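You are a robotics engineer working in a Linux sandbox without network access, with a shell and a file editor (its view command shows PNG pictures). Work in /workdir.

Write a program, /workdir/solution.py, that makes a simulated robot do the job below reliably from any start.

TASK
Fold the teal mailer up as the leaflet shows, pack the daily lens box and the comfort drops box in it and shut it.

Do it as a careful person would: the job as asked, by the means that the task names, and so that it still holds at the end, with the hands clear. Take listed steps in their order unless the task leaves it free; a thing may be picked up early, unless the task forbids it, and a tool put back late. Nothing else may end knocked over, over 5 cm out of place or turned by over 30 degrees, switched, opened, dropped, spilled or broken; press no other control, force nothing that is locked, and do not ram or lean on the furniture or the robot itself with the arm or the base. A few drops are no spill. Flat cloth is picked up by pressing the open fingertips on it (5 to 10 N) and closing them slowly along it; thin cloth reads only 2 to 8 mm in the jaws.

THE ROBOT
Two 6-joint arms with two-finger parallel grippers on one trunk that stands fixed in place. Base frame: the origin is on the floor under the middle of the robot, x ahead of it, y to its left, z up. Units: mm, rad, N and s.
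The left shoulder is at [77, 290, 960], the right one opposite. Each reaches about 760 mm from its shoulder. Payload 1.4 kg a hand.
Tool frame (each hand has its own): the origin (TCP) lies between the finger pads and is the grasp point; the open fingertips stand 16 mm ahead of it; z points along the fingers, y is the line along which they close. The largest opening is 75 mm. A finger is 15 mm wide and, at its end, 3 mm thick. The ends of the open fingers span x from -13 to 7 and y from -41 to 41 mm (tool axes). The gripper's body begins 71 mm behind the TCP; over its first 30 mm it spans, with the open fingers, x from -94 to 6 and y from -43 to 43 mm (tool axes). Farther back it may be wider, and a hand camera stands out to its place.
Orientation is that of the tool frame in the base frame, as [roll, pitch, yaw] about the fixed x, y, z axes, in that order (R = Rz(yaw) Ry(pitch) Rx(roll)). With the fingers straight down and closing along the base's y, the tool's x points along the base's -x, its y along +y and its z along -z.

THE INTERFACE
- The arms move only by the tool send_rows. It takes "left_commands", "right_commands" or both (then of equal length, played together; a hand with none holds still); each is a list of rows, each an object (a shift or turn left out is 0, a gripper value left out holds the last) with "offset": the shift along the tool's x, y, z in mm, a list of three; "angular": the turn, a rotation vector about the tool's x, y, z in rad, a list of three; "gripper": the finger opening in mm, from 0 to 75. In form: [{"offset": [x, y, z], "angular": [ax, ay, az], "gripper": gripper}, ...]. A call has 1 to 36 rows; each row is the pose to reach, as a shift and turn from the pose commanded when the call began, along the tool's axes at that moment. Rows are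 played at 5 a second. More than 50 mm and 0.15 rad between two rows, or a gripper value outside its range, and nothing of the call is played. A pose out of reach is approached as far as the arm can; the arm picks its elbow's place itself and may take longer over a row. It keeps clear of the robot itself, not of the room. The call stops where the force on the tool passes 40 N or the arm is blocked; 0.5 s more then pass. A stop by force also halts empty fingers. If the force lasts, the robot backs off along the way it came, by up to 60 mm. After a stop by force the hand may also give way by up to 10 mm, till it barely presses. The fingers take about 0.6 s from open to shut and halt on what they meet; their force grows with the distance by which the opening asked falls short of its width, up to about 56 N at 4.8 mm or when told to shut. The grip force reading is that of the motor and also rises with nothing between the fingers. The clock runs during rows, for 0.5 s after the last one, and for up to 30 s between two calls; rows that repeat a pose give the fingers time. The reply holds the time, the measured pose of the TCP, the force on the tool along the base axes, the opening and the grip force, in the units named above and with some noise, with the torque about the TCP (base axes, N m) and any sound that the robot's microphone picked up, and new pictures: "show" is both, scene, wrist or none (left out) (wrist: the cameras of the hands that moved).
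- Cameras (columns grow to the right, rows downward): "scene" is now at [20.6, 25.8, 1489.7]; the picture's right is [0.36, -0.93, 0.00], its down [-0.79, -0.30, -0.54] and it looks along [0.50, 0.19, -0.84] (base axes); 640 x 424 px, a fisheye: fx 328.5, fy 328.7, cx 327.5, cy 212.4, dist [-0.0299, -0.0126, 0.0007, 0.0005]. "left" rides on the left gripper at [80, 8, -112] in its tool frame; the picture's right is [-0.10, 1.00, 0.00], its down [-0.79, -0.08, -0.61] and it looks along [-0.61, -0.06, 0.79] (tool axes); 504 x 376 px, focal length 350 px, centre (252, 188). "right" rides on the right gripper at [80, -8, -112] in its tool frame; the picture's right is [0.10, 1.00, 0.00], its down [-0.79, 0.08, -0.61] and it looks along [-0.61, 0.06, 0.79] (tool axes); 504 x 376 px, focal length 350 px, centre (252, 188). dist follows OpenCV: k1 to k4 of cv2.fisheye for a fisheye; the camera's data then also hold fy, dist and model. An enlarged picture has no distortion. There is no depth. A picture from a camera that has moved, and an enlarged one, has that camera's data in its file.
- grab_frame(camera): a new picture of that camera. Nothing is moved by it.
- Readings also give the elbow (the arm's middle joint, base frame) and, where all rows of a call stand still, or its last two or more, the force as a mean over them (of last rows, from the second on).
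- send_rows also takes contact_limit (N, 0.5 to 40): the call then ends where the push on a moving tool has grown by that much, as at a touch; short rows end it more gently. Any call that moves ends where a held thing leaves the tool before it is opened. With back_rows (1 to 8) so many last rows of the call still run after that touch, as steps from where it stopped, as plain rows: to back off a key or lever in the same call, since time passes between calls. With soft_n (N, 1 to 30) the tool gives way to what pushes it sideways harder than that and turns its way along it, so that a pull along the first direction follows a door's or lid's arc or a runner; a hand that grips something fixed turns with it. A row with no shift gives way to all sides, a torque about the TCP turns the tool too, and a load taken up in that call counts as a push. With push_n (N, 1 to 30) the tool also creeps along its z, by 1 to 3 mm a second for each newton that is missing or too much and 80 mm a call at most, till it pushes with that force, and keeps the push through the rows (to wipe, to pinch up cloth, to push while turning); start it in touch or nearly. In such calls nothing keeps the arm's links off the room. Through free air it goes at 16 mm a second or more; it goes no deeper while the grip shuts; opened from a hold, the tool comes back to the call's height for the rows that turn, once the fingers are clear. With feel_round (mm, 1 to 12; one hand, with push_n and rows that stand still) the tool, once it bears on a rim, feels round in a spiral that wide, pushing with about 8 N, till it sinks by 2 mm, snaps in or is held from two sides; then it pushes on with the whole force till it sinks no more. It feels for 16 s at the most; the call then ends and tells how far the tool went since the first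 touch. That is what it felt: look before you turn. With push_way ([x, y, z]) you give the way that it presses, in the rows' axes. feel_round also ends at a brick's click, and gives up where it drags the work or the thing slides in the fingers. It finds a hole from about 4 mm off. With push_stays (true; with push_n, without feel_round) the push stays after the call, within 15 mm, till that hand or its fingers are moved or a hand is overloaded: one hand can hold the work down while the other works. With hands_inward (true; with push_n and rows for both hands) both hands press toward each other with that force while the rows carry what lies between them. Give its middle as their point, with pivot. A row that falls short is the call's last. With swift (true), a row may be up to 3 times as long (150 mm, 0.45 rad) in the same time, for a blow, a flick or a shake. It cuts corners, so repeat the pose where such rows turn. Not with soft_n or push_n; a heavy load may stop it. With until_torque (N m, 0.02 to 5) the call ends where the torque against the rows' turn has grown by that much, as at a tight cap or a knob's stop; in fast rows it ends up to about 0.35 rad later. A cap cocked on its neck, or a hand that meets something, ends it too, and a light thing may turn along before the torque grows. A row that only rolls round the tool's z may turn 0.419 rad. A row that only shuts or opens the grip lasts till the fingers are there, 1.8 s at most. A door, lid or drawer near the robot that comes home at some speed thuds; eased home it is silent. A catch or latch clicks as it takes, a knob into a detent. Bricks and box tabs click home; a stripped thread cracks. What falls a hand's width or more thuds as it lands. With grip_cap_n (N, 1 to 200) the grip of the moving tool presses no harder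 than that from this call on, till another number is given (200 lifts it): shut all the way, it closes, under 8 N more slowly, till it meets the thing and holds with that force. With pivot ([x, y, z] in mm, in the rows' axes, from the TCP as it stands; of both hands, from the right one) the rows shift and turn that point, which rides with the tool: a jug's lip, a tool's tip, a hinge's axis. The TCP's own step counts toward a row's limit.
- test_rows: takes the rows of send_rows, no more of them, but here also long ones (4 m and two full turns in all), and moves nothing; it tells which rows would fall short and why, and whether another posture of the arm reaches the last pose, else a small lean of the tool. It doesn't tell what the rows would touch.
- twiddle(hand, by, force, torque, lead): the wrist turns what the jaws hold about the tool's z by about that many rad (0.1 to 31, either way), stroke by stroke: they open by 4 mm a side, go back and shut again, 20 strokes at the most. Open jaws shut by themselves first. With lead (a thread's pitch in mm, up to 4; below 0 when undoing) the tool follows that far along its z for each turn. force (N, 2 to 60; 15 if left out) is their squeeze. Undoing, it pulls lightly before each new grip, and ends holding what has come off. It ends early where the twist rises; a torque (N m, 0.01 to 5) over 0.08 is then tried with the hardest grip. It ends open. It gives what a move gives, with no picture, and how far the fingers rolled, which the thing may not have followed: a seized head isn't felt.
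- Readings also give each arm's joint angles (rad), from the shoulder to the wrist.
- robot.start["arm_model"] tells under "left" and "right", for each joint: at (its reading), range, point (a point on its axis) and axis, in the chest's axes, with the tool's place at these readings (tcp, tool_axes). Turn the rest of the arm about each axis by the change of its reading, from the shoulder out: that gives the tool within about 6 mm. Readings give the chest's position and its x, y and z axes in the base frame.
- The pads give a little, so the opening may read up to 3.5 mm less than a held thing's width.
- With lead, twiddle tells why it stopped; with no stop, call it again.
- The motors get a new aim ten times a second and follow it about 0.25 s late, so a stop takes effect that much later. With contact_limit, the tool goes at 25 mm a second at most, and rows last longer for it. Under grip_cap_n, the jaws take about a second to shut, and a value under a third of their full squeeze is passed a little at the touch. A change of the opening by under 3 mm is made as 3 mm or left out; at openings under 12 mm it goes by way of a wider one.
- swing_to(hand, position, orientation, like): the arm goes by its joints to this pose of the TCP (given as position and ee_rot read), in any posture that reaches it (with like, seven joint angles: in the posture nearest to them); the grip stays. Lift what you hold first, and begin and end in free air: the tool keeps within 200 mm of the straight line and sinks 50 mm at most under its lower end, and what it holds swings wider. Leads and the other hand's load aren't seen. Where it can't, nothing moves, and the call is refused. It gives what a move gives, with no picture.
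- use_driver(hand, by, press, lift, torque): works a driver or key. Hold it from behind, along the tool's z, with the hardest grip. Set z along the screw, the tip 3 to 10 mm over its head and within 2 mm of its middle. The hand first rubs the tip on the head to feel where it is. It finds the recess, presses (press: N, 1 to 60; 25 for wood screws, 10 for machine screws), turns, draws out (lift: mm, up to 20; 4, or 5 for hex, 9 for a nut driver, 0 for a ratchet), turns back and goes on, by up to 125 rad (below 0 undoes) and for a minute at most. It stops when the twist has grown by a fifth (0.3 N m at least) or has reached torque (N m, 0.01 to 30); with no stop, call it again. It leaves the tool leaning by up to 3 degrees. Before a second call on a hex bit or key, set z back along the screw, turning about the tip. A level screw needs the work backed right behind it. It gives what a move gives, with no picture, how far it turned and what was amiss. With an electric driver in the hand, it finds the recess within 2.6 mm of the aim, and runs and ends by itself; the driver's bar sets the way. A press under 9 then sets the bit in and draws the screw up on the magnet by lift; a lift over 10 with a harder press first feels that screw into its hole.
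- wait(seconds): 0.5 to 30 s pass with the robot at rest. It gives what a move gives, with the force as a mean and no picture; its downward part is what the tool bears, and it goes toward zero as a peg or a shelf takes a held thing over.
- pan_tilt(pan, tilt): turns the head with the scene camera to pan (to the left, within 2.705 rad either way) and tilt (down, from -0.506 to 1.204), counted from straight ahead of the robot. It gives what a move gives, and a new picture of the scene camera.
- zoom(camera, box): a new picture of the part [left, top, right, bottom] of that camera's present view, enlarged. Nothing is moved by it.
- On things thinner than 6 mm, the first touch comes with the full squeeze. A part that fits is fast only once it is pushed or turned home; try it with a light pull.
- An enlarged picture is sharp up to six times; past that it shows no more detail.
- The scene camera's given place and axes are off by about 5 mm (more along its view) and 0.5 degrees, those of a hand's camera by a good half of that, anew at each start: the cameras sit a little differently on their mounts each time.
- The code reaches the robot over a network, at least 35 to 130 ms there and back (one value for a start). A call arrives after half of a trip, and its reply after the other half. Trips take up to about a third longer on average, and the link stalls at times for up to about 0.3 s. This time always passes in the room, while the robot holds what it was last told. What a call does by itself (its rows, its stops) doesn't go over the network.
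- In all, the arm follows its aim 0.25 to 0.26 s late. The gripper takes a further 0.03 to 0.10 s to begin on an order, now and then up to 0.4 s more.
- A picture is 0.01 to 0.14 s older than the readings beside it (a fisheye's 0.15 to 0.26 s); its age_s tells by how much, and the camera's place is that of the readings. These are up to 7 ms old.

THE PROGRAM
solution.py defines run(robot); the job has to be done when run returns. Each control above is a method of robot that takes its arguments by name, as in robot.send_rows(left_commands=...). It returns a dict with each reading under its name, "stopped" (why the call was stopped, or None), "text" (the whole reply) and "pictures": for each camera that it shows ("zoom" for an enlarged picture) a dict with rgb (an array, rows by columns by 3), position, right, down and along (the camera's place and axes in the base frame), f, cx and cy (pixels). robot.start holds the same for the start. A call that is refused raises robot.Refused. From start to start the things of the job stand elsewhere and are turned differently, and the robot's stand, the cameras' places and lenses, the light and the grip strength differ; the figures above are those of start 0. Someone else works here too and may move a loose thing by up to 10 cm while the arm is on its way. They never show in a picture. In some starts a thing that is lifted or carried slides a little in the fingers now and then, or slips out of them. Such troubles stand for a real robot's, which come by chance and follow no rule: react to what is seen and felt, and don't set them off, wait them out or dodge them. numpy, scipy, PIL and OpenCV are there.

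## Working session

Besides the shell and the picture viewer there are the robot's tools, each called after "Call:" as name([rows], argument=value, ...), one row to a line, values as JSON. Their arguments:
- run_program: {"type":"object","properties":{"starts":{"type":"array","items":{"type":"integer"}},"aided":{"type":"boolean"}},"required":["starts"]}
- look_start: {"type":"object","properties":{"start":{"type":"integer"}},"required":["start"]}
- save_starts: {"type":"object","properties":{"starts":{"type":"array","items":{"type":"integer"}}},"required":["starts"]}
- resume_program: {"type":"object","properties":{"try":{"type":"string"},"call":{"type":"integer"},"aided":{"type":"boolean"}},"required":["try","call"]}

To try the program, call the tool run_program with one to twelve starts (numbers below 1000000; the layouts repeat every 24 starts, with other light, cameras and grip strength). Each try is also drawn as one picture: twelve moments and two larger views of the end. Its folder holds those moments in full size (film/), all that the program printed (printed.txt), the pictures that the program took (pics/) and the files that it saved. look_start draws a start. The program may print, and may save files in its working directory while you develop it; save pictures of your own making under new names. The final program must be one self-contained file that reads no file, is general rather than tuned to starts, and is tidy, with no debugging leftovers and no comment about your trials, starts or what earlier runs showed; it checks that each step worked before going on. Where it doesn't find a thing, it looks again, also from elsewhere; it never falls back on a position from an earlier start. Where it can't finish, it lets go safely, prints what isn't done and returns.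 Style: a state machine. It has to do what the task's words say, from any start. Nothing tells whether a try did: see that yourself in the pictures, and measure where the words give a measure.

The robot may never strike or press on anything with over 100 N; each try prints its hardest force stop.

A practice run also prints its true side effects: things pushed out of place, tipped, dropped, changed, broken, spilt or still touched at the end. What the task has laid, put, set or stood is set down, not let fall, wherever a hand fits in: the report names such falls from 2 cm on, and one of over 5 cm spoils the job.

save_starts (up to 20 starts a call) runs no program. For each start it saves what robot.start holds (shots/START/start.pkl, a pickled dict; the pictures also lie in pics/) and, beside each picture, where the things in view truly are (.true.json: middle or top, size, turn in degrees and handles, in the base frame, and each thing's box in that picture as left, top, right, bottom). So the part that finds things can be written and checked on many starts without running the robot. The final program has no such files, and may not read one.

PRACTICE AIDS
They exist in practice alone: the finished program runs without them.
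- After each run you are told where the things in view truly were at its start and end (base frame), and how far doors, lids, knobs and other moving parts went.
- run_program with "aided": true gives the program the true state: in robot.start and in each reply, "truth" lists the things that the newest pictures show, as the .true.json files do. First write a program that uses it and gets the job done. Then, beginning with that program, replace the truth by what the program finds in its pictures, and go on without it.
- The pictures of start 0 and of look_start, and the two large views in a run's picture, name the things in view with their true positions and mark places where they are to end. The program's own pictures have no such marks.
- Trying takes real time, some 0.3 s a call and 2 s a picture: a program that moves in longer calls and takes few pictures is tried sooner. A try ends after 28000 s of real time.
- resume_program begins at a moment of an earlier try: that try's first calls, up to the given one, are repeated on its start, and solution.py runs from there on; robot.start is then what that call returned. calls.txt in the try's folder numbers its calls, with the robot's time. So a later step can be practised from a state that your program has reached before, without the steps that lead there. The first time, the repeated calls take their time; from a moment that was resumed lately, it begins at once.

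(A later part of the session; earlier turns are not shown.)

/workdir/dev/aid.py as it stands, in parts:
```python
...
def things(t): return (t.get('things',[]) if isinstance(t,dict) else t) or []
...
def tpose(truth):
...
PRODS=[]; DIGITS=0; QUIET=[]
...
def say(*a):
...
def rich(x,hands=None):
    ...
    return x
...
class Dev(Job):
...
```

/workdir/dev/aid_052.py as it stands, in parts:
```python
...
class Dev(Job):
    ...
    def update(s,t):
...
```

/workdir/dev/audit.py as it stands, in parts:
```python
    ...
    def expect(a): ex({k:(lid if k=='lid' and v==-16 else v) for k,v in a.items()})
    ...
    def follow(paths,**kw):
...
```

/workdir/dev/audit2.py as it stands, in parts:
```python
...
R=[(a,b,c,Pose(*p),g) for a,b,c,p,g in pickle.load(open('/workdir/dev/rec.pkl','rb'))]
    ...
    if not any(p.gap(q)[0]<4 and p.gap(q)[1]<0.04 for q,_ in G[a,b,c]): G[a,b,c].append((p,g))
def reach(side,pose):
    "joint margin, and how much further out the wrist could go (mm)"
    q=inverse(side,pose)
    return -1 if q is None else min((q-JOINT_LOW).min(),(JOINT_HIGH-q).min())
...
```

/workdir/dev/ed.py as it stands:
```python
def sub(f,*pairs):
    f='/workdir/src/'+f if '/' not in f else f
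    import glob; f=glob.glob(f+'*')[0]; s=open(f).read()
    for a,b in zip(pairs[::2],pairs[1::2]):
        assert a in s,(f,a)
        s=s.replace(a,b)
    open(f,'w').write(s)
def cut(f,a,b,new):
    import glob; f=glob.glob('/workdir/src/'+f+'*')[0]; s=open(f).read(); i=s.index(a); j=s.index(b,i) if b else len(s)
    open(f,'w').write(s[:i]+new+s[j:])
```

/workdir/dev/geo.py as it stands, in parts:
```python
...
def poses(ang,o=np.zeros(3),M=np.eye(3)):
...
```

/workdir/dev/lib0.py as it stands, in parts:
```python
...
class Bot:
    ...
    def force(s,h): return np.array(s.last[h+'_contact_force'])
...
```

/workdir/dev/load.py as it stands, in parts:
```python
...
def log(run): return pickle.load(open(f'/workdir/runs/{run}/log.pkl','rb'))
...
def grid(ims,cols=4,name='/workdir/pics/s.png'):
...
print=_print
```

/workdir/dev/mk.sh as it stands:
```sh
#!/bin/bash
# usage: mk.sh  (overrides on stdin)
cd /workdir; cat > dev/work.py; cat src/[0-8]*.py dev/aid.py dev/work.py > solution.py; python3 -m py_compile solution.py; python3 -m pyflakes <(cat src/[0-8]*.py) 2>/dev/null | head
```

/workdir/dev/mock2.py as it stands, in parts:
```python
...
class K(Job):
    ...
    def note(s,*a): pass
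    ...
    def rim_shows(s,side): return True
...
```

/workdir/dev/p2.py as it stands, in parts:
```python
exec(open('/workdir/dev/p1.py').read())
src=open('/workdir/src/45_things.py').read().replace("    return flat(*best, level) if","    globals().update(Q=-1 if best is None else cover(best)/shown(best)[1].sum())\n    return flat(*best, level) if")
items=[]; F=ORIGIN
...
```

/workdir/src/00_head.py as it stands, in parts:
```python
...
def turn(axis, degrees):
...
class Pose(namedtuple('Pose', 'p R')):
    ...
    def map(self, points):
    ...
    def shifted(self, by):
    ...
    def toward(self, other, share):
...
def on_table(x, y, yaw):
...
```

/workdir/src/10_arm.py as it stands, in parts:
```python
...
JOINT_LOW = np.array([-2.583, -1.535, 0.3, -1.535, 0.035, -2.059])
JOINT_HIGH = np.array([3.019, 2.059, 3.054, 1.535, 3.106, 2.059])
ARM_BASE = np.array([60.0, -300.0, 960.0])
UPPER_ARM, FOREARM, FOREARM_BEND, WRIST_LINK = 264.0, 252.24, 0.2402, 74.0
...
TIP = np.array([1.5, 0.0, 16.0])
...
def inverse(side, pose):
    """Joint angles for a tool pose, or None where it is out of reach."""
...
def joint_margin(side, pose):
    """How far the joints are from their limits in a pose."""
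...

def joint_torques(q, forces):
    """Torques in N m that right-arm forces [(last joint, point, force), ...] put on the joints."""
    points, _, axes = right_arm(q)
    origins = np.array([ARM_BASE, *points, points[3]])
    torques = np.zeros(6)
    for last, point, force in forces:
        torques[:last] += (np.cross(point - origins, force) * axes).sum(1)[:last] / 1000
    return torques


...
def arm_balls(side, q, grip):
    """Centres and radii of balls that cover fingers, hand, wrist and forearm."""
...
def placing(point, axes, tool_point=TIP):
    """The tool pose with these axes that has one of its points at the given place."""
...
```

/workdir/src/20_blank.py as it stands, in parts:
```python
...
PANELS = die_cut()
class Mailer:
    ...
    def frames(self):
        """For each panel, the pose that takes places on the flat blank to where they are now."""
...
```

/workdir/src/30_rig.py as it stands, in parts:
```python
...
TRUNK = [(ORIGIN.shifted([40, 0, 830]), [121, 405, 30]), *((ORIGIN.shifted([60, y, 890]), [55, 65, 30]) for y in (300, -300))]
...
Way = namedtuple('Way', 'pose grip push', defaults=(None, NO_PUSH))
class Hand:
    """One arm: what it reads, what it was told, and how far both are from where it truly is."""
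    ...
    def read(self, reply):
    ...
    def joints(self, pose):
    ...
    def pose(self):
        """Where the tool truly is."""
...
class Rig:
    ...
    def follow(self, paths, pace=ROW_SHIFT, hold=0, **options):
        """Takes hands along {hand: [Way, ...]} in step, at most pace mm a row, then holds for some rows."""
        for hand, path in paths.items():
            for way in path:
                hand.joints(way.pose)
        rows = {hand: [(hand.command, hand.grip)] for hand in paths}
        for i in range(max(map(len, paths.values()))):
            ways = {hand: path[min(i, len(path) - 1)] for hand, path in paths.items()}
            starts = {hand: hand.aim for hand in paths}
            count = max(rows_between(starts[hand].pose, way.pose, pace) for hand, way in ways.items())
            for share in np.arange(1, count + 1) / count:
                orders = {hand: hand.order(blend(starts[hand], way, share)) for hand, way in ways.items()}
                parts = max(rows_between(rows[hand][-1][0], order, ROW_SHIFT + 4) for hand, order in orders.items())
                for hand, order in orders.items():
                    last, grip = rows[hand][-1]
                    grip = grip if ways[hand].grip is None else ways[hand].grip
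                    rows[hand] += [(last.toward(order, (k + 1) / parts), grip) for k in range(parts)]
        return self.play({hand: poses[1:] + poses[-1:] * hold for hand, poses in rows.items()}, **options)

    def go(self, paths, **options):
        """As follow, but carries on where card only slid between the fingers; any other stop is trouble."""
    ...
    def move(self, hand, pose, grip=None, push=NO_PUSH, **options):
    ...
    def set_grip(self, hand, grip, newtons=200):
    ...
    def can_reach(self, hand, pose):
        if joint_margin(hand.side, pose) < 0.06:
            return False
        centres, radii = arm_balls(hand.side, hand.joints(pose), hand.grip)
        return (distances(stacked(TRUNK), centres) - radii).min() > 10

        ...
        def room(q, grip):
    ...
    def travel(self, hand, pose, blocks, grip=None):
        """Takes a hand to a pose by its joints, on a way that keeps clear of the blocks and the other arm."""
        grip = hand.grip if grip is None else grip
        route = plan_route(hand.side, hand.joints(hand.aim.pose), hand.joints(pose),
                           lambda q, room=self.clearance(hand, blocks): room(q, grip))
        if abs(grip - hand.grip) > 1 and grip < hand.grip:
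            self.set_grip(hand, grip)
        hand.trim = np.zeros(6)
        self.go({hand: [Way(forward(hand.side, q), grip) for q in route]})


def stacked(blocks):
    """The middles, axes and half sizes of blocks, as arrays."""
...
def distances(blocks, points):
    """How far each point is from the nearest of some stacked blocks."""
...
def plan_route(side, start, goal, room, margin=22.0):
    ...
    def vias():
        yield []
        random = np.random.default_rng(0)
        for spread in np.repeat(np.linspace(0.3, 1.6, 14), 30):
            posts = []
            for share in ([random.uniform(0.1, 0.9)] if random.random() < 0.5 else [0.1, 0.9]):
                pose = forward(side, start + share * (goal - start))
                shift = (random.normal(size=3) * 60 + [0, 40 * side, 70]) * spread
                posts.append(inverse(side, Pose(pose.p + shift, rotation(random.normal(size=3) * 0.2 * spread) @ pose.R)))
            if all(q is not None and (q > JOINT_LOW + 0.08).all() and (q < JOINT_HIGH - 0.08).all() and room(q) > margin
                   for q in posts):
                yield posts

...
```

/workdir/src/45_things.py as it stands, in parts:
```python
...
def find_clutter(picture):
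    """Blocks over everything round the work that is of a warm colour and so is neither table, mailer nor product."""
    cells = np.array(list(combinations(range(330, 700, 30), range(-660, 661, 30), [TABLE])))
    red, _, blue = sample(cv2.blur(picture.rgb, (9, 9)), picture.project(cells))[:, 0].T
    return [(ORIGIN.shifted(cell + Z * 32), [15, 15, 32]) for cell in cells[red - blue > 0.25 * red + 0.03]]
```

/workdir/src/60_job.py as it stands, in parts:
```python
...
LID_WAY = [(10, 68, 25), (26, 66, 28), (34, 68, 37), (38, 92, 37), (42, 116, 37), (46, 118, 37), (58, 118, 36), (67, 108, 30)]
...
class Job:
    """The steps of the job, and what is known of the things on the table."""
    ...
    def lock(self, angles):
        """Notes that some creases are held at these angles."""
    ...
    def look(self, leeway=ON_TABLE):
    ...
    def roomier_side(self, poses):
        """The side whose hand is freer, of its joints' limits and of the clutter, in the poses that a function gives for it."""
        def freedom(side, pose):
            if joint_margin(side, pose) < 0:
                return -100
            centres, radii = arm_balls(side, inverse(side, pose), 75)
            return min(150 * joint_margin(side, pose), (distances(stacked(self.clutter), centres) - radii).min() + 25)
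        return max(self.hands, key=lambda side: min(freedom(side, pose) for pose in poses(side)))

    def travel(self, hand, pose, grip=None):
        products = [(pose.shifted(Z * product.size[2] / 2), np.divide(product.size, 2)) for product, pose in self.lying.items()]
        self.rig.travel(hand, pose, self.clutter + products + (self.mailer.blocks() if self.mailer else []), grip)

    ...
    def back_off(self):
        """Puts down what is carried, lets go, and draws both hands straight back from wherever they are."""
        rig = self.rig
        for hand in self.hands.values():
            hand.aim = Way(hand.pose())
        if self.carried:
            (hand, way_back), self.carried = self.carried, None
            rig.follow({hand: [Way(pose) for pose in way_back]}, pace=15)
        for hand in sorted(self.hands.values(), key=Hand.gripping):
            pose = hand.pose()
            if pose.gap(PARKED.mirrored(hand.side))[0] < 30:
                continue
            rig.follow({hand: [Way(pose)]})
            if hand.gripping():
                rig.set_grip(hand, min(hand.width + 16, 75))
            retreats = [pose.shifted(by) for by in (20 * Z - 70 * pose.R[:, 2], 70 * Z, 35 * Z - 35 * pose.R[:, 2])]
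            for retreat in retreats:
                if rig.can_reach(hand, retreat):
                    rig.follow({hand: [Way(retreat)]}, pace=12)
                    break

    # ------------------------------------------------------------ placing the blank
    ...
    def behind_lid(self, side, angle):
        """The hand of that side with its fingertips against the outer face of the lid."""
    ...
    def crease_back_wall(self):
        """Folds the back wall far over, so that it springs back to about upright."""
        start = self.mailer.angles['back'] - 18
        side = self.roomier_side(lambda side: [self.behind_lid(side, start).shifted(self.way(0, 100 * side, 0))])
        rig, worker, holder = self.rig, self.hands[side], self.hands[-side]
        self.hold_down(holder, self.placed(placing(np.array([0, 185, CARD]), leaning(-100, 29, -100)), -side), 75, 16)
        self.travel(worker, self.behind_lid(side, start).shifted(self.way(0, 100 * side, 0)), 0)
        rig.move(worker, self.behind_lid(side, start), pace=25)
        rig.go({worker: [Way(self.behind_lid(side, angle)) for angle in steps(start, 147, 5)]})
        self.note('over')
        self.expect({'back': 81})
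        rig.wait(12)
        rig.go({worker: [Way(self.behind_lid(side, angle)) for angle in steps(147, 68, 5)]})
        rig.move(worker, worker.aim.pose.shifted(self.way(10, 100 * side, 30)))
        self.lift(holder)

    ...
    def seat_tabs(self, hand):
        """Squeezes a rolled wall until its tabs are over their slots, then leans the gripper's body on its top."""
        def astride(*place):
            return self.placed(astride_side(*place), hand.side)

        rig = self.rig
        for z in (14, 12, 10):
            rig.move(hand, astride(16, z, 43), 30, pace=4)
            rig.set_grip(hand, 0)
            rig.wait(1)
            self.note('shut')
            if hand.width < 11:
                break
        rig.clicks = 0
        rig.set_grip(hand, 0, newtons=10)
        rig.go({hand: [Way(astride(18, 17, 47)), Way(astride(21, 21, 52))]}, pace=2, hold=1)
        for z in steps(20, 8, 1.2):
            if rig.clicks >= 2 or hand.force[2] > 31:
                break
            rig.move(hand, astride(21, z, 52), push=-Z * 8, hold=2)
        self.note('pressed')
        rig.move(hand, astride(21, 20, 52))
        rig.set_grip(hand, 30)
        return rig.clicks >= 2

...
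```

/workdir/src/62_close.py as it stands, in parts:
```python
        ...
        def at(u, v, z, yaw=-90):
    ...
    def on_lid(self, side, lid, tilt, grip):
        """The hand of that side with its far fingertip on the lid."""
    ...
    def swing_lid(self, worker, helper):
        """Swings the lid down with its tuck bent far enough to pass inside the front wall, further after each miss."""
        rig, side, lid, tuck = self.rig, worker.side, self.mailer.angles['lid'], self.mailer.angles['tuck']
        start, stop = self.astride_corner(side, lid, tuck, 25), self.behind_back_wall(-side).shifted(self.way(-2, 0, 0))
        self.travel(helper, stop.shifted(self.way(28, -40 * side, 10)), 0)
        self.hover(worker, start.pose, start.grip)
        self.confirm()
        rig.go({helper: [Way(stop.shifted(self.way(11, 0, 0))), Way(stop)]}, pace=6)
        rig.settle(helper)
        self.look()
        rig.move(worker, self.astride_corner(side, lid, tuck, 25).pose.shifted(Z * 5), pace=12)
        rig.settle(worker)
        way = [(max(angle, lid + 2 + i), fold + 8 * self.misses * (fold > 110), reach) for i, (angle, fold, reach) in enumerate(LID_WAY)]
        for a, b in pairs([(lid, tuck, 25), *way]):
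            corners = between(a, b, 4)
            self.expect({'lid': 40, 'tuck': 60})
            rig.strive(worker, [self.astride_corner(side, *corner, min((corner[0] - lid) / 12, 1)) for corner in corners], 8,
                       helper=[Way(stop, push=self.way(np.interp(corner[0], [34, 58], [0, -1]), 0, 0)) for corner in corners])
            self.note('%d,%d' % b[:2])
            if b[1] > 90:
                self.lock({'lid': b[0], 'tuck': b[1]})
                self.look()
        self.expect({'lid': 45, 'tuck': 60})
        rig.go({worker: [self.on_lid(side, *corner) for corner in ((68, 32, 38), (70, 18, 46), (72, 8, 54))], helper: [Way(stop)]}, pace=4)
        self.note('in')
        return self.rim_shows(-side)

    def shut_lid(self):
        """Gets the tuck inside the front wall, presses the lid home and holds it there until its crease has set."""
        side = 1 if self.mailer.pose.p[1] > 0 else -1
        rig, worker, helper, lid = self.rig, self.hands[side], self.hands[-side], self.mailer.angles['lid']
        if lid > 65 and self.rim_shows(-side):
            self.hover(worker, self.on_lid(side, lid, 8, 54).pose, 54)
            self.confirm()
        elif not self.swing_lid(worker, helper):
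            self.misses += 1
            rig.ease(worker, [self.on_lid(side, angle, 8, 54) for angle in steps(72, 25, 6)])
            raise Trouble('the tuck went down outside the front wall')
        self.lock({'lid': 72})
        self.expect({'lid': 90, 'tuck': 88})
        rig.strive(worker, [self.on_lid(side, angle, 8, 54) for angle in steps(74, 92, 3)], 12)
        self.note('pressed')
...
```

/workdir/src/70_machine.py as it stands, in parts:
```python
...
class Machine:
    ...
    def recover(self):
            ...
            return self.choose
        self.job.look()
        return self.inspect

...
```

```bash
cd /workdir; for r in runs/064_start*; do echo == $r; grep -E " (180|held|215):" $r/log.txt | sed -E 's/M\([^)]*\) //; s/ (Rbe|Rfe|Lw|Rw|front)=[-0-9]+//g; s/ +/ /g; s/\[ /[/g; s/ r e\[.*//' | cut -c1-150 | head -3; done
```

```text
== runs/064_start10
 [84] 180: y-1 t0 Lfe=97 Li=24 Lo=91 Lt=70 back=67 | l e[-1 1 -1] F[-2 3 4] w46.4 P[1 -1 -6]
 [86] held: y-2 t0 Lfe=90 Li=23 Lo=90 Lt=70 back=91 | l e[-1 -5 -1] F[0 1 3] w46.8 P[1 -1 -6]
 [88] 215: y-2 t0 Lfe=90 Li=24 Lo=90 back=91 | l e[1 0 0] F[-1 0 2] w43.9 P[1 1 -2]
== runs/064_start2
 [91] 180: y0 t0 Lbe=99 Lfe=90 Li=26 Lo=90 Lt=69 back=66 | l e[-1 5 -2] F[-2 4 5] w46.4 P[0 -1 -4]
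 [93] held: y-2 t0 Lbe=90 Lfe=90 Li=21 Lo=90 Lt=71 back=91 | l e[-1 -1 -1] F[0 2 3] w46.4 P[0 -1 -4]
 [95] 215: y-2 t0 Lbe=90 Lfe=90 Li=24 Lo=90 Lt=99 back=91 | l e[1 -1 -1] F[-2 0 1] w43.6 P[1 1 -2]
== runs/064_start4
 [92] 180: y0 t0 Lbe=100 Lfe=90 Li=25 Lo=90 Lt=70 back=66 | l e[-1 1 -1] F[0 1 5] w46.6 P[0 -1 -4]
 [94] held: y-1 t0 Lbe=90 Lfe=90 Li=23 Lo=90 Lt=70 back=89 | l e[-1 -5 -2] F[-1 3 3] w46.8 P[0 -1 -4]
 [96] 215: y-1 t0 Lbe=90 Lfe=90 Li=28 Lo=90 Lt=98 back=90 | l e[-1 0 -2] F[1 -3 0] w43.9 P[1 1 -2]
== runs/064_start5
 [94] 180: y1 t0 Lbe=94 Lfe=94 Li=56 Lo=91 Lt=44 back=53 | l e[0 4 -1] F[-2 3 9] w46.2 P[-1 0 -3]
 [96] held: y0 t0 Lbe=90 Lfe=90 Li=52 Lo=90 Lt=50 back=92 | l e[-1 1 -2] F[1 1 4] w46.5 P[-1 0 -3]
 [98] 215: y0 t0 Lbe=90 Lfe=90 Li=73 Lo=90 Lt=58 back=91 | l e[-2 0 -3] F[-1 0 0] w43.7 P[1 1 -2]
== runs/064_start6
 [73] 180: y3 t0 Lbe=100 Lfe=90 Li=30 Lo=90 Lt=68 back=67 | l e[0 3 -1] F[-1 2 4] w47.3 P[-1 0 -3]
 [75] held: y1 t0 Lbe=90 Lfe=90 Li=24 Lo=90 Lt=71 back=90 | l e[0 1 -1] F[0 2 4] w47.3 P[-1 0 -3]
 [77] 215: y1 t0 Lbe=90 Lfe=90 Li=28 Lo=90 Lt=98 back=90 | l e[-1 0 -2] F[-1 -1 0] w43.6 P[1 1 -2]
== runs/064_start7
 [94] 180: y-2 t0 Lbe=99 Lfe=94 Li=30 Lo=91 Lt=69 back=65 | l e[-1 4 -1] F[-2 4 11] w46.5 P[0 0 -5]
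 [96] held: y-4 t0 Lbe=90 Lfe=90 Li=26 Lo=90 Lt=75 back=89 | l e[-1 -1 -2] F[0 0 5] w46.9 P[0 0 -5]
 [98] 215: y-3 t0 Lbe=90 Lfe=89 Li=31 Lo=90 Lt=96 back=89 | l e[1 1 -1] F[1 -2 1] w43.9 P[1 1 -3]
== runs/064_start8
 [93] 180: y-2 t0 Lbe=101 Lfe=99 Li=24 Lo=91 Lt=70 back=67 | l e[-1 8 0] F[-4 8 13] w46.0 P[0 -2 -5]
 [95] held: y-4 t0 Lbe=90 Lfe=90 Li=18 Lo=90 Lt=72 back=90 | l e[1 -7 -1] F[-1 3 5] w46.4 P[0 -2 -5]
 [97] 215: y-4 t0 Lbe=90 Lfe=90 Li=28 Lo=90 Lt=99 back=90 | l e[-1 -1 -2] F[0 -2 2] w43.7 P[1 1 -2]
== runs/064_start9
 [91] 180: y2 t0 Lbe=101 Lfe=99 Li=25 Lo=91 Lt=70 back=66 | l e[-2 7 -2] F[0 3 8] w46.4 P[1 -2 -4]
 [93] held: y0 t0 Lbe=90 Lfe=90 Li=19 Lo=90 Lt=69 back=91 | l e[-1 -7 -1] F[-1 2 3] w46.8 P[1 -2 -4]
 [95] 215: y0 t0 Lbe=90 Lfe=90 Li=24 Lo=90 Lt=99 back=91 | l e[0 -1 -1] F[-1 -1 2] w43.9 P[1 1 -3]
```

```bash
cd /workdir; python3 dev/lg.py 064_start9 'shut the lid' | cut -c1-230 | sed -E 's/ (Lbe|Lfe|Rbe|Rfe|Li|Lo|Lt|Ri|Ro|Rt)=[-0-9]+//g' | head -60
```

```text
@1305 [184] t=1136.3 SHUT THE LID
[187] 10,68: M(368,53,741) y3 t0 Lw=82 Rw=82 back=91 front=89 lid=14 tuck=55 | l e[0 1 -1] F[3 0 0] w40.0 P[-1 -1 -1] r e[0 0 0] F[4 1 -3] w0.0 P[0 0 0]
[188] 26,66: M(366,54,741) y3 t0 Lw=86 Rw=86 back=91 front=89 lid=28 tuck=63 | l e[0 1 0] F[3 -1 1] w43.0 P[-1 -1 -3] r e[0 0 1] F[3 1 -2] w0.0 P[0 0 -1]
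[189] 34,68: M(366,54,741) y3 t0 Lw=88 Rw=88 back=91 front=89 lid=39 tuck=64 | l e[0 2 -2] F[0 2 1] w52.0 P[0 0 -2] r e[0 1 2] F[-1 0 2] w0.0 P[-1 0 -1]
[190] 38,92: M(371,53,741) y5 t0 Lw=88 Rw=88 back=91 front=89 lid=39 tuck=93 | l e[-2 1 -1] F[-3 3 1] w43.6 P[2 -2 -3] r e[1 0 -1] F[5 0 1] w0.0 P[-2 0 -1]
[192] 42,116: M(371,51,741) y6 t0 Lw=88 Rw=88 back=91 front=89 lid=43 tuck=125 | l e[2 0 1] F[-3 0 2] w37.7 P[4 -1 -3] r e[1 0 0] F[0 0 2] w0.0 P[-3 -1 -1]
[193] look q0.88 M(388,48) y5 err(17,-3) -0.9 t0 tuck=116/125
[194] 46,118: M(372,52,741) y5 t0 Lw=88 Rw=88 back=91 front=89 lid=50 tuck=120 | l e[-2 1 -5] F[0 -2 1] w34.8 P[0 1 0] r e[2 1 2] F[-1 1 0] w0.0 P[-1 0 -1]
[195] look q0.81 M(389,50) y5 err(17,-2) -0.2 t0 
STOP stopped in row 2 (left hand): the held thing left the tool; the comman
STOP stopped in row 1 (left hand): the held thing left the tool; the comman
[196] 58,118: M(370,55,741) y4 t0 Lw=88 Rw=88 back=91 front=89 lid=56 tuck=126 | l e[0 2 -2] F[-3 2 4] w34.8 P[2 0 -1] r e[0 0 -1] F[0 0 1] w0.0 P[-2 -1 0]
[197] look q0.79 M(386,53) y4 err(16,-2) -0.3 t0 tuck=118/126
[198] 67,108: M(368,59,742) y3 t0 Lw=88 Rw=88 back=91 front=89 lid=66 tuck=118 | l e[0 0 -1] F[2 1 0] w32.0 P[0 0 -3] r e[0 1 1] F[0 0 1] w0.0 P[0 -1 0]
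[199] look q0.80 M(384,56) y3 err(16,-3) 0.3 t0 tuck=108/118
[200] in: M(363,59,741) y3 t0 Lw=89 Rw=89 back=91 front=89 lid=68 tuck=104 | l e[6 0 0] F[-2 0 2] w54.6 P[-1 0 -3] r e[0 1 1] F[-2 0 2] w0.0
[201] rim 0.58: M(363,59,741) y3 t0 Lw=89 Rw=89 back=91 front=89 lid=69 tuck=104 | l e[6 0 0] F[-2 0 2] w54.6 P[-1 0 -3] r e[0 1 1] F[-2 0 2] w0.0
from [('shut_lid', 1884)]
Trouble: the tuck went down outside the front wall
at l e[0 0 0] F[-4 1 0] w54.5 r e[0 1 1] F[-2 -1 2] w0.0
[202] trouble: M(363,59,741) y2 t0 Lw=89 Rw=89 back=91 front=89 lid=69 tuck=104 | l e[0 0 0] F[-4 1 0] w54.5 r e[0 1 1] F[-2 -1 2] w0.0
[203] look q0.84 M(380,57) y2 err(17,-2) -0.3 t0 lid=45/69 tuck=70/104 Lw=101/89 Rw=108/89
[204] look q0.71 M(379,57) y2 err(16,-2) -0.1 t0 lid=45/69 tuck=70/104 Lw=102/89
@1448 [206] t=1224.1 SHUT THE LID
[207] look q0.87 M(380,57) y2 err(17,-2) 0.0 t0 lid=44/69 tuck=71/104 Lw=102/89 Rw=117/89
[209] 46,68: M(361,59,741) y2 t0 Lw=89 Rw=89 back=91 front=89 lid=69 tuck=104 | l e[0 -1 -1] F[0 1 0] w40.6 P[0 0 -1] r e[0 0 1] F[-2 -1 -1] w0.0 P[-1 0 0]
[210] 47,66: M(361,59,741) y2 t0 Lw=89 Rw=89 back=91 front=89 lid=69 tuck=104 | l e[0 1 -1] F[4 -2 0] w43.6 P[0 0 -1] r e[0 0 1] F[-2 0 -1] w0.0 P[-1 0 0]
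[211] 48,68: M(361,59,741) y2 t0 Lw=89 Rw=89 back=91 front=89 lid=69 tuck=104 | l e[0 0 0] F[3 0 0] w52.5 P[0 0 0] r e[-1 0 0] F[4 1 -2] w0.0 P[-1 0 -1]
[212] 49,92: M(362,59,741) y2 t0 Lw=89 Rw=89 back=91 front=89 lid=68 tuck=104 | l e[0 1 -1] F[2 -1 -1] w43.6 P[1 0 -1] r e[0 0 0] F[1 0 -2] w0.0 P[0 0 0]
[214] 50,124: M(357,58,741) y-1 t0 Lw=89 Rw=89 back=91 front=89 lid=80 tuck=98 | l e[6 1 6] F[1 -1 -3] w31.9 P[2 0 0] r e[-6 -1 0] F[3 0 0] w0.0 P[-2 0 -1]
[215] look q0.87 M(373,56) y-1 err(16,-2) 0.1 t0 lid=51/80 tuck=124/98 Lw=102/89 Rw=140/89
[216] 51,126: M(357,58,741) y-1 t0 Lw=89 Rw=89 back=91 front=89 lid=81 tuck=97 | l e[-1 0 -1] F[-1 1 3] w31.9 P[1 -1 -1] r e[0 0 2] F[2 1 0] w0.0 P[-1 0 -1]
[218] 58,126: M(356,60,741) y-1 t0 Lw=89 Rw=89 back=91 front=89 lid=87 tuck=93 | l e[1 1 -1] F[-1 0 -1] w31.9 P[1 0 0] r e[-1 -1 0] F[2 -1 1] w0.0 P[-1 0 -1]
[220] 67,108: M(356,60,741) y-1 t0 Lw=89 Rw=89 back=91 front=89 lid=87 tuck=93 | l e[-2 1 -3] F[-2 1 1] w31.9 P[2 -1 -3] r e[0 0 0] F[1 0 0] w0.0 P[-1 0 -1]
[222] in: M(356,60,741) y-1 t0 Lw=89 Rw=89 back=91 front=89 lid=87 tuck=92 | l e[-3 3 -5] F[-2 1 0] w54.0 P[-1 0 -3] r e[2 1 2] F[-1 0 0] w0.0
[223] rim -1.00: M(356,60,741) y-1 t0 Rw=89 back=91 front=89 lid=87 tuck=92 | l e[-3 3 -5] F[-2 1 0] w54.0 P[-1 0 -3] r e[2 1 2] F[-1 0 0] w0.0
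[224] pressed: M(356,60,741) y-1 t0 Lw=89 Rw=89 back=91 front=89 lid=91 tuck=88 | l e[1 -1 0] F[-2 1 0] w54.0 P[0 0 0] r e[2 1 2] F[1 1 0] w0.0
[225] look q0.90 M(373,57) y-2 err(17,-3) -0.6 t0 Lw=102/89
Done: the mailer is folded, packed and shut.
end t=1327.7
```

```bash
cd /workdir; sed -n '/\[101\] trouble/,$p' runs/064_start5/log.txt | cut -c1-420 | head -30; python3 - <<'E'
exec(open('/workdir/dev/load.py').read())
L=log('064_start5')
for i in (101,len(L)-1):
  e=L[i]
  for k in (1,-1):
    h=Hand('x',k); vars(h).update(rich(e['state']['hands'][k])); p=h.pose(); q=h.joints(p); c,r=arm_balls(k,q,h.grip); d=distances(stacked(TRUNK),c)-r
    print(i,k,p.p,p.R[:,2],np.round(q,2),d.min(),c[d.argmin()])
    for by in (20 * Z - 70 * p.R[:, 2], 70 * Z, 35 * Z - 35 * p.R[:, 2]):
        P=p.shifted(by); q=inverse(k,P)
        if q is None: print('none'); continue
        c,r=arm_balls(k,q,h.grip); d=distances(stacked(TRUNK),c)-r; print('   ',np.round(q,2).tolist(),round(d.min()),c[d.argmin()],d.argmin())
E
```

```text
  [101] trouble: M(385,55,741) y1 t0 Lbe=90 Lfe=90 Li=109 Lo=90 Lt=71 Lw=5 Rbe=91 Rfe=90 Rw=9 back=91 | l e[0 0 0] F[-9  3 23] w9.2 r e[0 0 0] F[-5 -1 15] w2.1
  [102] look q0.39 M(416,40) y4 err(32,-15) 0.1 t0 front=65/86 back=71 Lfe=90/89 Lbe=64/85 Lo=81/52 Lt=41/40 Li=69/70 Rfe=90/90 Rbe=84/83 Rw=0/17 l e[-3  2 -3] F[ 2 -1 -1] w25.3 r e[-3 -4 -8] F[ 2  2 -1] w17.9
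  [103] look1 q0.40 M(415,52) y4 err(31,-3) 0.1 t0 front=65/86 back=71 Lfe=90/89 Lbe=76/85 Lo=92/52 Lt=71/40 Li=31/70 Rfe=90/90 Rbe=84/83 Rw=0/17 l e[-3  2 -3] F[ 2 -1 -1] w25.3 r e[-3 -4 -8] F[ 2  2 -1] w17.9
  [104] look2 q0.37 M(416,41) y4 err(32,-14) 0.0 t0 front=65/86 back=71 Lfe=90/89 Lbe=63/85 Lo=81/52 Lt=54/40 Li=48/70 Rfe=90/90 Rbe=84/83 Rw=0/17 l e[-3  2 -3] F[ 2 -1 -1] w25.3 r e[-3 -4 -8] F[ 2  2 -1] w17.9
  [105] look3 q0.23 M(439,58) y3 err(55,3) -1.3 t0 front=85/86 back=80 Lfe=90/89 Lbe=86/85 Lo=76/52 Lt=44/40 Li=69/70 Rfe=90/90 Rbe=84/83 Rw=0/17 l e[-3  2 -3] F[ 2 -1 -1] w25.3 r e[-3 -4 -8] F[ 2  2 -1] w17.9
  [106] look4 q0.16 M(445,53) y7 err(61,-2) 2.6 t0 front=92/86 back=86 Lfe=90/89 Lbe=65/85 Lo=71/52 Lt=26/40 Li=23/70 Rfe=90/90 Rbe=84/83 Rw=0/17 l e[-3  2 -3] F[ 2 -1 -1] w25.3 r e[-3 -4 -8] F[ 2  2 -1] w17.9
  [107] look5 q0.11 M(442,61) y2 err(58,6) -2.1 t0 front=106/86 back=85 Lfe=90/89 Lbe=86/85 Lo=82/52 Lt=54/40 Li=48/70 Rfe=90/90 Rbe=84/83 Rw=0/17 l e[-3  2 -3] F[ 2 -1 -1] w25.3 r e[-3 -4 -8] F[ 2  2 -1] w17.9
Trouble: the mailer cannot be made out
  at l e[-3  2 -3] F[ 2 -1 -1] w25.3 r e[-3 -4 -8] F[ 2  2 -1] w17.9
  [108] trouble: M(384,55,741) y4 t0 Lbe=85 Lfe=89 Li=70 Lo=52 Lt=40 Rbe=83 Rfe=90 Rw=17 front=86 | l e[-3  2 -3] F[ 2 -1 -1] w25.3 r e[-3 -4 -8] F[ 2  2 -1] w17.9
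Trouble: a move would fall short: left hand would fall short: row 3, 4, 5, 6, 7, 8 (row 3: the arm would meet the robot's body; short by 7.0 mm and 0.0 rad; another posture of the arm reaches the last pose)
  at l e[0 0 0] F[ 0  2 -1] w25.3 r e[-2 -1  0] F[ 2  3 -1] w17.9
  [109] trouble: M(384,55,741) y4 t0 Lbe=85 Lfe=89 Li=71 Lo=52 Lt=40 Rbe=83 Rfe=90 Rw=17 front=86 | l e[0 0 0] F[ 0  2 -1] w25.3 r e[-2 -1  0] F[ 2  3 -1] w17.9
Trouble: a move would fall short: left hand would fall short: row 3, 4, 5, 6, 7, 8 (row 3: the arm would meet the robot's body; short by 10.0 mm and 0.0 rad; another posture of the arm reaches the last pose)
  at l e[0 0 0] F[-2  2  0] w25.3 r e[0 0 0] F[ 2  2 -1] w17.9
  [110] trouble: M(384,55,741) y4 t0 Lbe=85 Lfe=89 Li=72 Lo=52 Lt=40 Rbe=83 Rfe=90 Rw=17 front=86 | l e[0 0 0] F[-2  2  0] w25.3 r e[0 0 0] F[ 2  2 -1] w17.9
Trouble: a move would fall short: left hand would fall short: row 3, 4, 5, 6, 7, 8 (row 3: the arm would meet the robot's body; short by 12.0 mm and 0.0 rad; another posture of the arm reaches the last pose)
  at l e[0 0 0] F[0 0 2] w25.3 r e[0 0 0] F[ 1  1 -1] w17.9
  [111] trouble: M(384,55,741) y4 t0 Lbe=85 Lfe=89 Li=72 Lo=52 Lt=40 Rbe=83 Rfe=90 Rw=17 front=86 | l e[0 0 0] F[0 0 2] w25.3 r e[0 0 0] F[ 1  1 -1] w17.9
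Trouble: a move would fall short: left hand would fall short: row 3, 4, 5, 6, 7, 8 (row 3: the arm would meet the robot's body; short by 12.0 mm and 0.0 rad; another posture of the arm reaches the last pose)
Not done: roll the left side wall in and what comes after it.
end t=807.5
101 1 [402.3 138.7 771.8] [ 0.8 -0.  -0.6] [ 0.6  0.5  2.5 -0.7  2.   0.4] 78.28802858289417 [253.6 147.2 777.6]
    [0.71, 0.06, 2.65, -0.33, 2.1, 0.49] 21 [198.8 147.6 841.2] 35
    [0.59, 0.18, 2.48, -0.33, 2.02, 0.4] 76 [253.6 147.2 847.6] 35
    [0.65, 0.16, 2.58, -0.39, 2.06, 0.44] 48 [226.2 147.4 834.4] 35
101 -1 [415.4 -31.4 781.2] [ 0.7  0.  -0.7] [ 0.8  0.6  2.1 -0.1  2.1  0.6] 90.0385619212974 [268.  -40.2 801.5]
    [0.89, 0.32, 2.14, 0.11, 2.16, 0.7] 41 [217.8 -40.3 870.2] 35
    [0.79, 0.42, 2.0, 0.1, 2.11, 0.6] 91 [268.  -40.2 871.5] 35
    [0.84, 0.39, 2.08, 0.06, 2.13, 0.65] 65 [242.9 -40.2 860.9] 35
111 1 [340.  143.9 828.7] [ 0.8  0.  -0.6] [ 0.7  0.1  2.7 -0.3  2.1  0.5] 13.62760175414303 [191.6 152.3 839.4]
    [0.89, -0.33, 2.61, 0.22, 2.21, 0.66] 28 [138.3 151.9 904.7] 35
    [0.71, -0.18, 2.51, 0.09, 2.1, 0.5] 41 [191.6 152.3 909.4] 35
    [0.79, -0.23, 2.59, 0.09, 2.15, 0.57] 20 [165.  152.1 897.1] 35
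111 -1 [361.1 -34.8 841.5] [ 0.7 -0.  -0.7] [0.9 0.3 2.1 0.1 2.1 0.7] 36.31583289700984 [214.2 -44.5 864.1]
    [1.02, 0.1, 2.11, 0.45, 2.22, 0.83] 57 [164.6 -44.4 933.6] 35
    [0.89, 0.19, 2.01, 0.38, 2.15, 0.7] 74 [214.2 -44.5 934.1] 35
    [0.95, 0.16, 2.09, 0.37, 2.19, 0.76] 53 [189.4 -44.5 923.9] 35
```

```bash
cd /workdir; python3 - <<'E'
exec(open('/workdir/dev/load.py').read())
ims=[]
CART={0:(617,-518,155),2:(677,-362,5),3:(631,-524,-49),4:(706,-389,-43),5:(610,-316,124),6:(704,-350,-115),7:(730,-428,172),8:(668,-415,-157),9:(596,-371,-45),10:(741,-543,21),11:(644,-346,11)}
for n in (2,4,5,6,7,8,9,10):
    L=log(f'064_start{n}'); e=[e for e in L if e['tag']=='choose'][1]; J=rich(e['state']['job'])
    im=np.full((260,560,3),255,np.uint8); P=lambda p:(int(280-p[1]*0.4),int(260-(p[0]-200)*0.4))
    for pose,h in J['clutter'][:-1]: cv2.rectangle(im,P(pose.p+[15,15,0]),P(pose.p-[15,15,0]),(255,200,150),-1)
    cv2.polylines(im,[np.array([P(on_table(*CART[n]).at(a*100,b*70,0)) for a,b in ((1,1),(1,-1),(-1,-1),(-1,1))])],True,(120,60,0))
    for ee in L:
        t=[t for t in ee['truth'] if 'shirt' in t['name']]
        if t: cv2.polylines(im,[np.array([P(c) for c in t[0]['corners']])],True,(255,0,0)); break
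    for k,f in J['mailer'].frames().items(): cv2.polylines(im,[np.array([P(c) for c in f.map(np.insert(PANELS[k].outline,2,0,axis=1))])],True,(0,140,140))
    cv2.circle(im,P(J['bench'].p),3,(0,0,255),-1); cv2.putText(im,str(n),(5,20),0,0.6,(0,0,0)); im[-1]=0; im[:,-1]=0
    ims.append(im)
grid(ims,2)
E
```

```text
(no output)
```

View /workdir/pics/s.png

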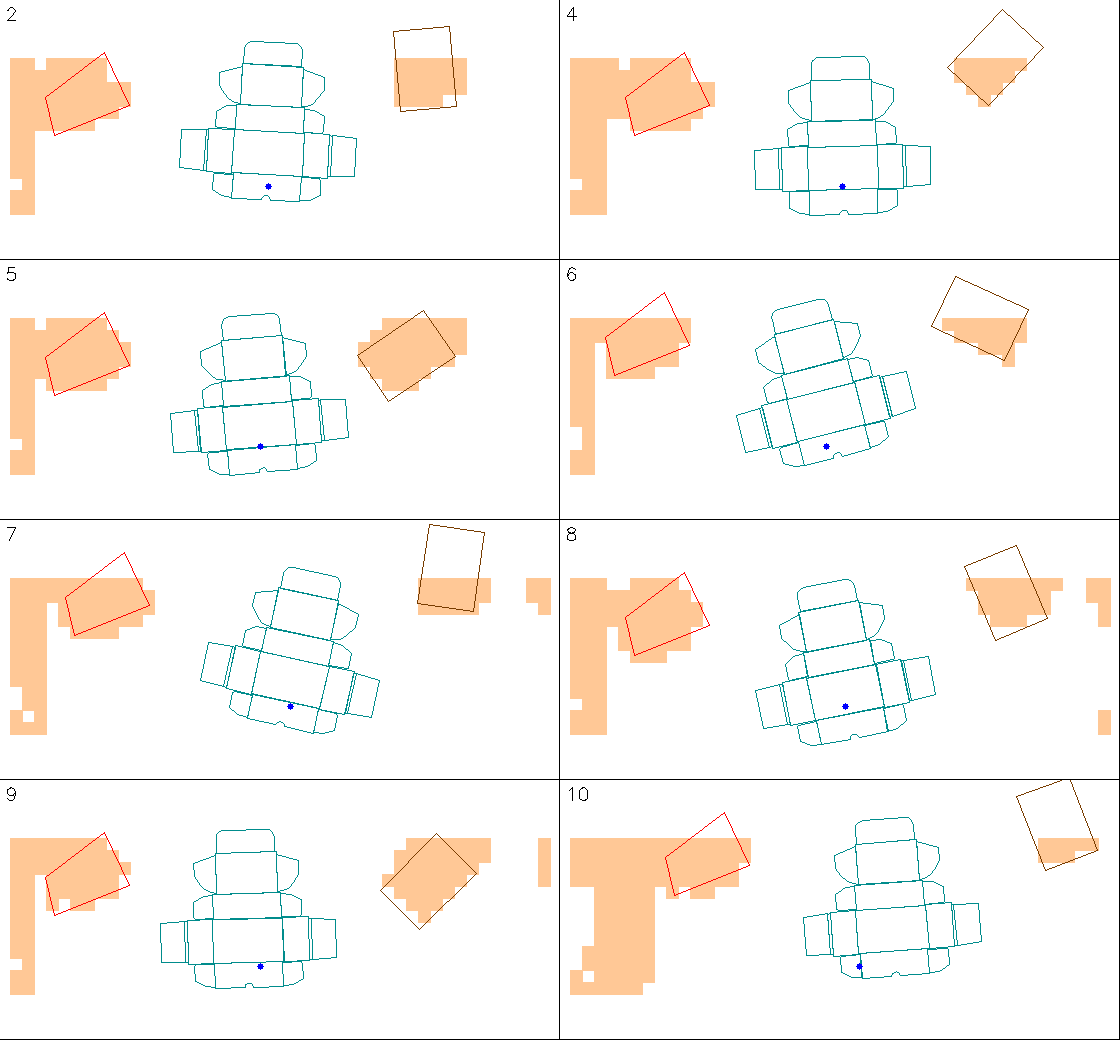

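```bash
cd /workdir; python3 - <<'E'
exec(open('dev/ed.py').read())
sub('10_arm','''def joint_torques(q, forces):''','''def relieved(side, pose):
    """The pose, swung about the fingertips by as little as keeps the joints well off their limits."""
    if joint_margin(side, pose) >= JOINT_ROOM:
        return pose
    swung = {angle: placing(pose.at(TIP), turn(Z, angle) @ pose.R) for angle in range(-20, 21)}
    return swung[max(swung, key=lambda angle: min(joint_margin(side, swung[angle]), JOINT_ROOM) - 0.005 * abs(angle))]


def joint_torques(q, forces):''',
'''ARM_BASE = ''','''JOINT_ROOM = 0.13
ARM_BASE = ''')
sub('30_rig','''        for hand, path in paths.items():
            for way in path:
                hand.joints(way.pose)
        rows =''','''        paths = {hand: [way._replace(pose=relieved(hand.side, way.pose)) for way in path] for hand, path in paths.items()}
        for hand, path in paths.items():
            for way in path:
                hand.joints(way.pose)
        rows =''',
'''hand.joints(hand.aim.pose), hand.joints(pose),
''','''hand.joints(hand.aim.pose), hand.joints(relieved(hand.side, pose)),
''',
'''(q > JOINT_LOW + 0.08).all() and (q < JOINT_HIGH - 0.08).all() and room(q) > margin
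                   for q in posts):''','''np.minimum(q - JOINT_LOW, JOINT_HIGH - q).min() > JOINT_ROOM and room(q) > margin
                   for q in posts):''')
sub('45_things','[15, 15, 32]','[25, 25, 32]')
cut('60_job','''        def freedom(side, pose):''','''    def travel(self''','''        def freedom(side, pose):
            if joint_margin(side, relieved(side, pose)) < JOINT_ROOM / 2:
                return -100
            centres, radii = arm_balls(side, inverse(side, relieved(side, pose)), 75)
            return min((distances(stacked(self.clutter), centres) - radii).min(), 35) + 40 * np.clip(joint_margin(side, pose), 0, 0.3)
        return max(self.hands, key=lambda side: min(freedom(side, pose) for pose in poses(side)))

''')
sub('60_job','''            retreats = [pose.shifted(by) for by in (20 * Z - 70 * pose.R[:, 2], 70 * Z, 35 * Z - 35 * pose.R[:, 2])]
            for retreat in retreats:
                if rig.can_reach(hand, retreat):
                    rig.follow({hand: [Way(retreat)]}, pace=12)
                    break
''','''            for by in (20 * Z - 70 * pose.R[:, 2], 45 * Z - 35 * pose.R[:, 2], 70 * Z):
                if all(rig.can_reach(hand, pose.shifted(by * share)) for share in (0.35, 0.7, 1)):
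                    with suppress(Trouble):
                        rig.follow({hand: [Way(pose.shifted(by))]}, pace=12)
                        break
''',
'''        side = self.roomier_side(lambda side: [self.behind_lid(side, start).shifted(self.way(0, 100 * side, 0))])
''','''        side = self.roomier_side(lambda side: [self.behind_lid(side, start).shifted(self.way(0, 100 * side, 22))])
''',
'''self.behind_lid(side, start).shifted(self.way(0, 100 * side, 0)), 0)''','''self.behind_lid(side, start).shifted(self.way(0, 100 * side, 22)), 0)''',
'''            if rig.clicks >= 2 or hand.force[2] > 31:
                break
            rig.move(hand, astride(21, z, 52), push=-Z * 8, hold=2)
''','''            if rig.clicks >= 2 or hand.force[2] > 31 or not rig.follow({hand: [Way(astride(21, z, 52), push=-Z * 8)]}, hold=2):
                break
''')
sub('30_rig','''        if joint_margin(hand.side, pose) < 0.06:
            return False
        centres, radii = arm_balls(hand.side, hand.joints(pose), hand.grip)''','''        pose = relieved(hand.side, pose)
        if joint_margin(hand.side, pose) < JOINT_ROOM / 2:
            return False
        centres, radii = arm_balls(hand.side, hand.joints(pose), hand.grip)''')
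sub('62_close','''        self.expect({'lid': 45, 'tuck': 60})
        rig.go({worker: [self.on_lid(side, *corner) for corner in ((68, 32, 38), (70, 18, 46), (72, 8, 54))], helper: [Way(stop)]}, pace=4)
        self.note('in')
        return self.rim_shows(-side)
''','''        self.expect({'lid': 45, 'tuck': 60})
        rig.go({worker: [self.on_lid(side, *corner) for corner in ((68, 32, 38), (70, 18, 46), (72, 8, 54))], helper: [Way(stop)]}, pace=4)
        self.lock({'lid': 70, 'tuck': 104})
        self.look()
        self.note('in')
        return self.rim_shows(-side)
''',
'''            self.misses += 1
''','''            self.misses += 1
            self.expect({'lid': 45, 'tuck': 60})
''')
sub('70_machine','''        self.job.look()
        return self.inspect''','''        with suppress(Trouble):     # the hands may still hide too much
            self.job.look()
        return self.inspect''')
E
sed -i 's/def reach(side,pose):/def reach(side,pose):\n    pose=relieved(side,pose)/' dev/audit2.py; python3 dev/audit.py; python3 dev/audit2.py; time python3 dev/mock2.py 0 1 3 6 7 9 10 11
```

```text
['Done: the mailer is folded, packed and shut.']
['Done: the mailer is folded, packed and shut.']
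2088
                                         370,-50,0 370,0,0 370,50,0 385,-50,0 385,0,0 385,50,0 400,-50,0 400,0,0 400,50,0 385,50,-5 385,50,5
crease_back_wall  1                          0.46     0.45     0.17     0.46     0.35     0.16     0.30     0.25     0.13     0.15     0.40
crease_ears  1                               0.21     0.16     0.15     0.27     0.22     0.21     0.33     0.28     0.23     0.13     0.13
pack pack 1                                  0.28     0.44     0.54     0.22     0.40     0.51     0.14     0.36     0.47     0.51     0.50
crease_wing  1                               0.36     0.34     0.21     0.36     0.34     0.15     0.35     0.34     0.14     0.15     0.33
crease_tuck  1                               0.13     0.16     0.15     0.13     0.17     0.14     0.13     0.18     0.14     0.13     0.18
crease_tuck pinch 1                          0.13     0.17     0.26     0.15     0.18     0.20     0.13     0.19     0.14     0.13     0.27
0 18 steps 780 s; cpu 7 ['Done: the mailer is folded, packed and shut.'] ['Done: the mailer is folded, packed and shut.'] {}
1 17 steps 766 s; cpu 7 ['Done: the mailer is folded, packed and shut.'] ['Done: the mailer is folded, packed and shut.'] {}
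3 19 steps 798 s; cpu 7 ['Done: the mailer is folded, packed and shut.'] ['Done: the mailer is folded, packed and shut.'] {}
6 18 steps 781 s; cpu 7 ['Done: the mailer is folded, packed and shut.'] ['Done: the mailer is folded, packed and shut.'] {}
7 18 steps 782 s; cpu 7 ['Done: the mailer is folded, packed and shut.'] ['Done: the mailer is folded, packed and shut.'] {}
9 19 steps 802 s; cpu 7 ['Done: the mailer is folded, packed and shut.'] ['Done: the mailer is folded, packed and shut.'] {}
10 17 steps 765 s; cpu 7 ['Done: the mailer is folded, packed and shut.'] ['Done: the mailer is folded, packed and shut.'] {}
11 19 steps 800 s; cpu 7 ['Done: the mailer is folded, packed and shut.'] ['Done: the mailer is folded, packed and shut.'] {}
real	0m54.938s
user	0m55.053s
sys	0m0.052s
```

```bash
cd /workdir; grep -h " grip " runs/06*/log.txt | awk '{print $3,$4,$5}' | tr -d '[]' | awk '{a=($1<0?-$1:$1); if (a>2) print}' | head; cat > dev/inject.py <<'E'
# fault injection, keyed by the layout
LAYOUT={0:(461,-58),1:(483,-112),2:(457,23),3:(421,-84),4:(429,-5),5:(431,53),6:(476,39),7:(460,-26),8:(415,-24),9:(433,83),10:(473,-134),11:(413,138)}
FAULTS={}; ACTIVE=[]
_run=run
def run(robot):
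    if not RESUME:
        c=tpose(things(robot.start.get('truth')))[1]['centre']; n=min(LAYOUT,key=lambda n:np.hypot(*np.subtract(LAYOUT[n],c[:2])))
        ACTIVE[:]=FAULTS.get(n,[]); say('layout',n,ACTIVE)
    _run(robot)
def fault(name):
    if name in ACTIVE: ACTIVE.remove(name); say('  FAULT',name); return True
def seat_tabs(s,hand):
    if fault('seat%d'%(len(s.latched)+1)): return False
    return Job.seat_tabs(s,hand)
Dev.seat_tabs=seat_tabs
def swing_lid(s,w,h):
    keep=LID_WAY[:]
    if fault('miss'): LID_WAY[:]=[(a,min(b,72),c) for a,b,c in keep]
    try: return Job.swing_lid(s,w,h)
    finally: LID_WAY[:]=keep
Dev.swing_lid=swing_lid
def carry(s,product,poses):
    for i,pose in enumerate(poses):
        hand=s.carried[0]
        if len(poses)==4 and i>=1 and fault('drop%d%s'%(i,product.name[0])):
            s.rig.move(hand,hand.aim.pose.toward(pose,0.55),pace=25); s.rig.set_grip(hand,70); s.rig.set_grip(hand,0,newtons=10); s.note('dropped')
        Job.carry(s,product,[pose])
Dev.carry=carry
PRODS[:]=[]
E
(cat dev/inject.py; echo "TRIES_A_STEP=3; FAULTS={3:['seat1'],11:['seat2'],1:['miss'],0:['drop3d']}") | dev/mk.sh; tar czf backup/src_065.tgz src
```

```text
-2.1 -0.3 y0
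none true 
2.2 0.2 y180
-2.2 -0.1 y179
-2.4 -0.1 y179
-2.2 -0.1 y179
-2.3 0.2 y180
-2.6 0.1 y180
-2.9 0.2 y180
-2.2 0.5 y180
```

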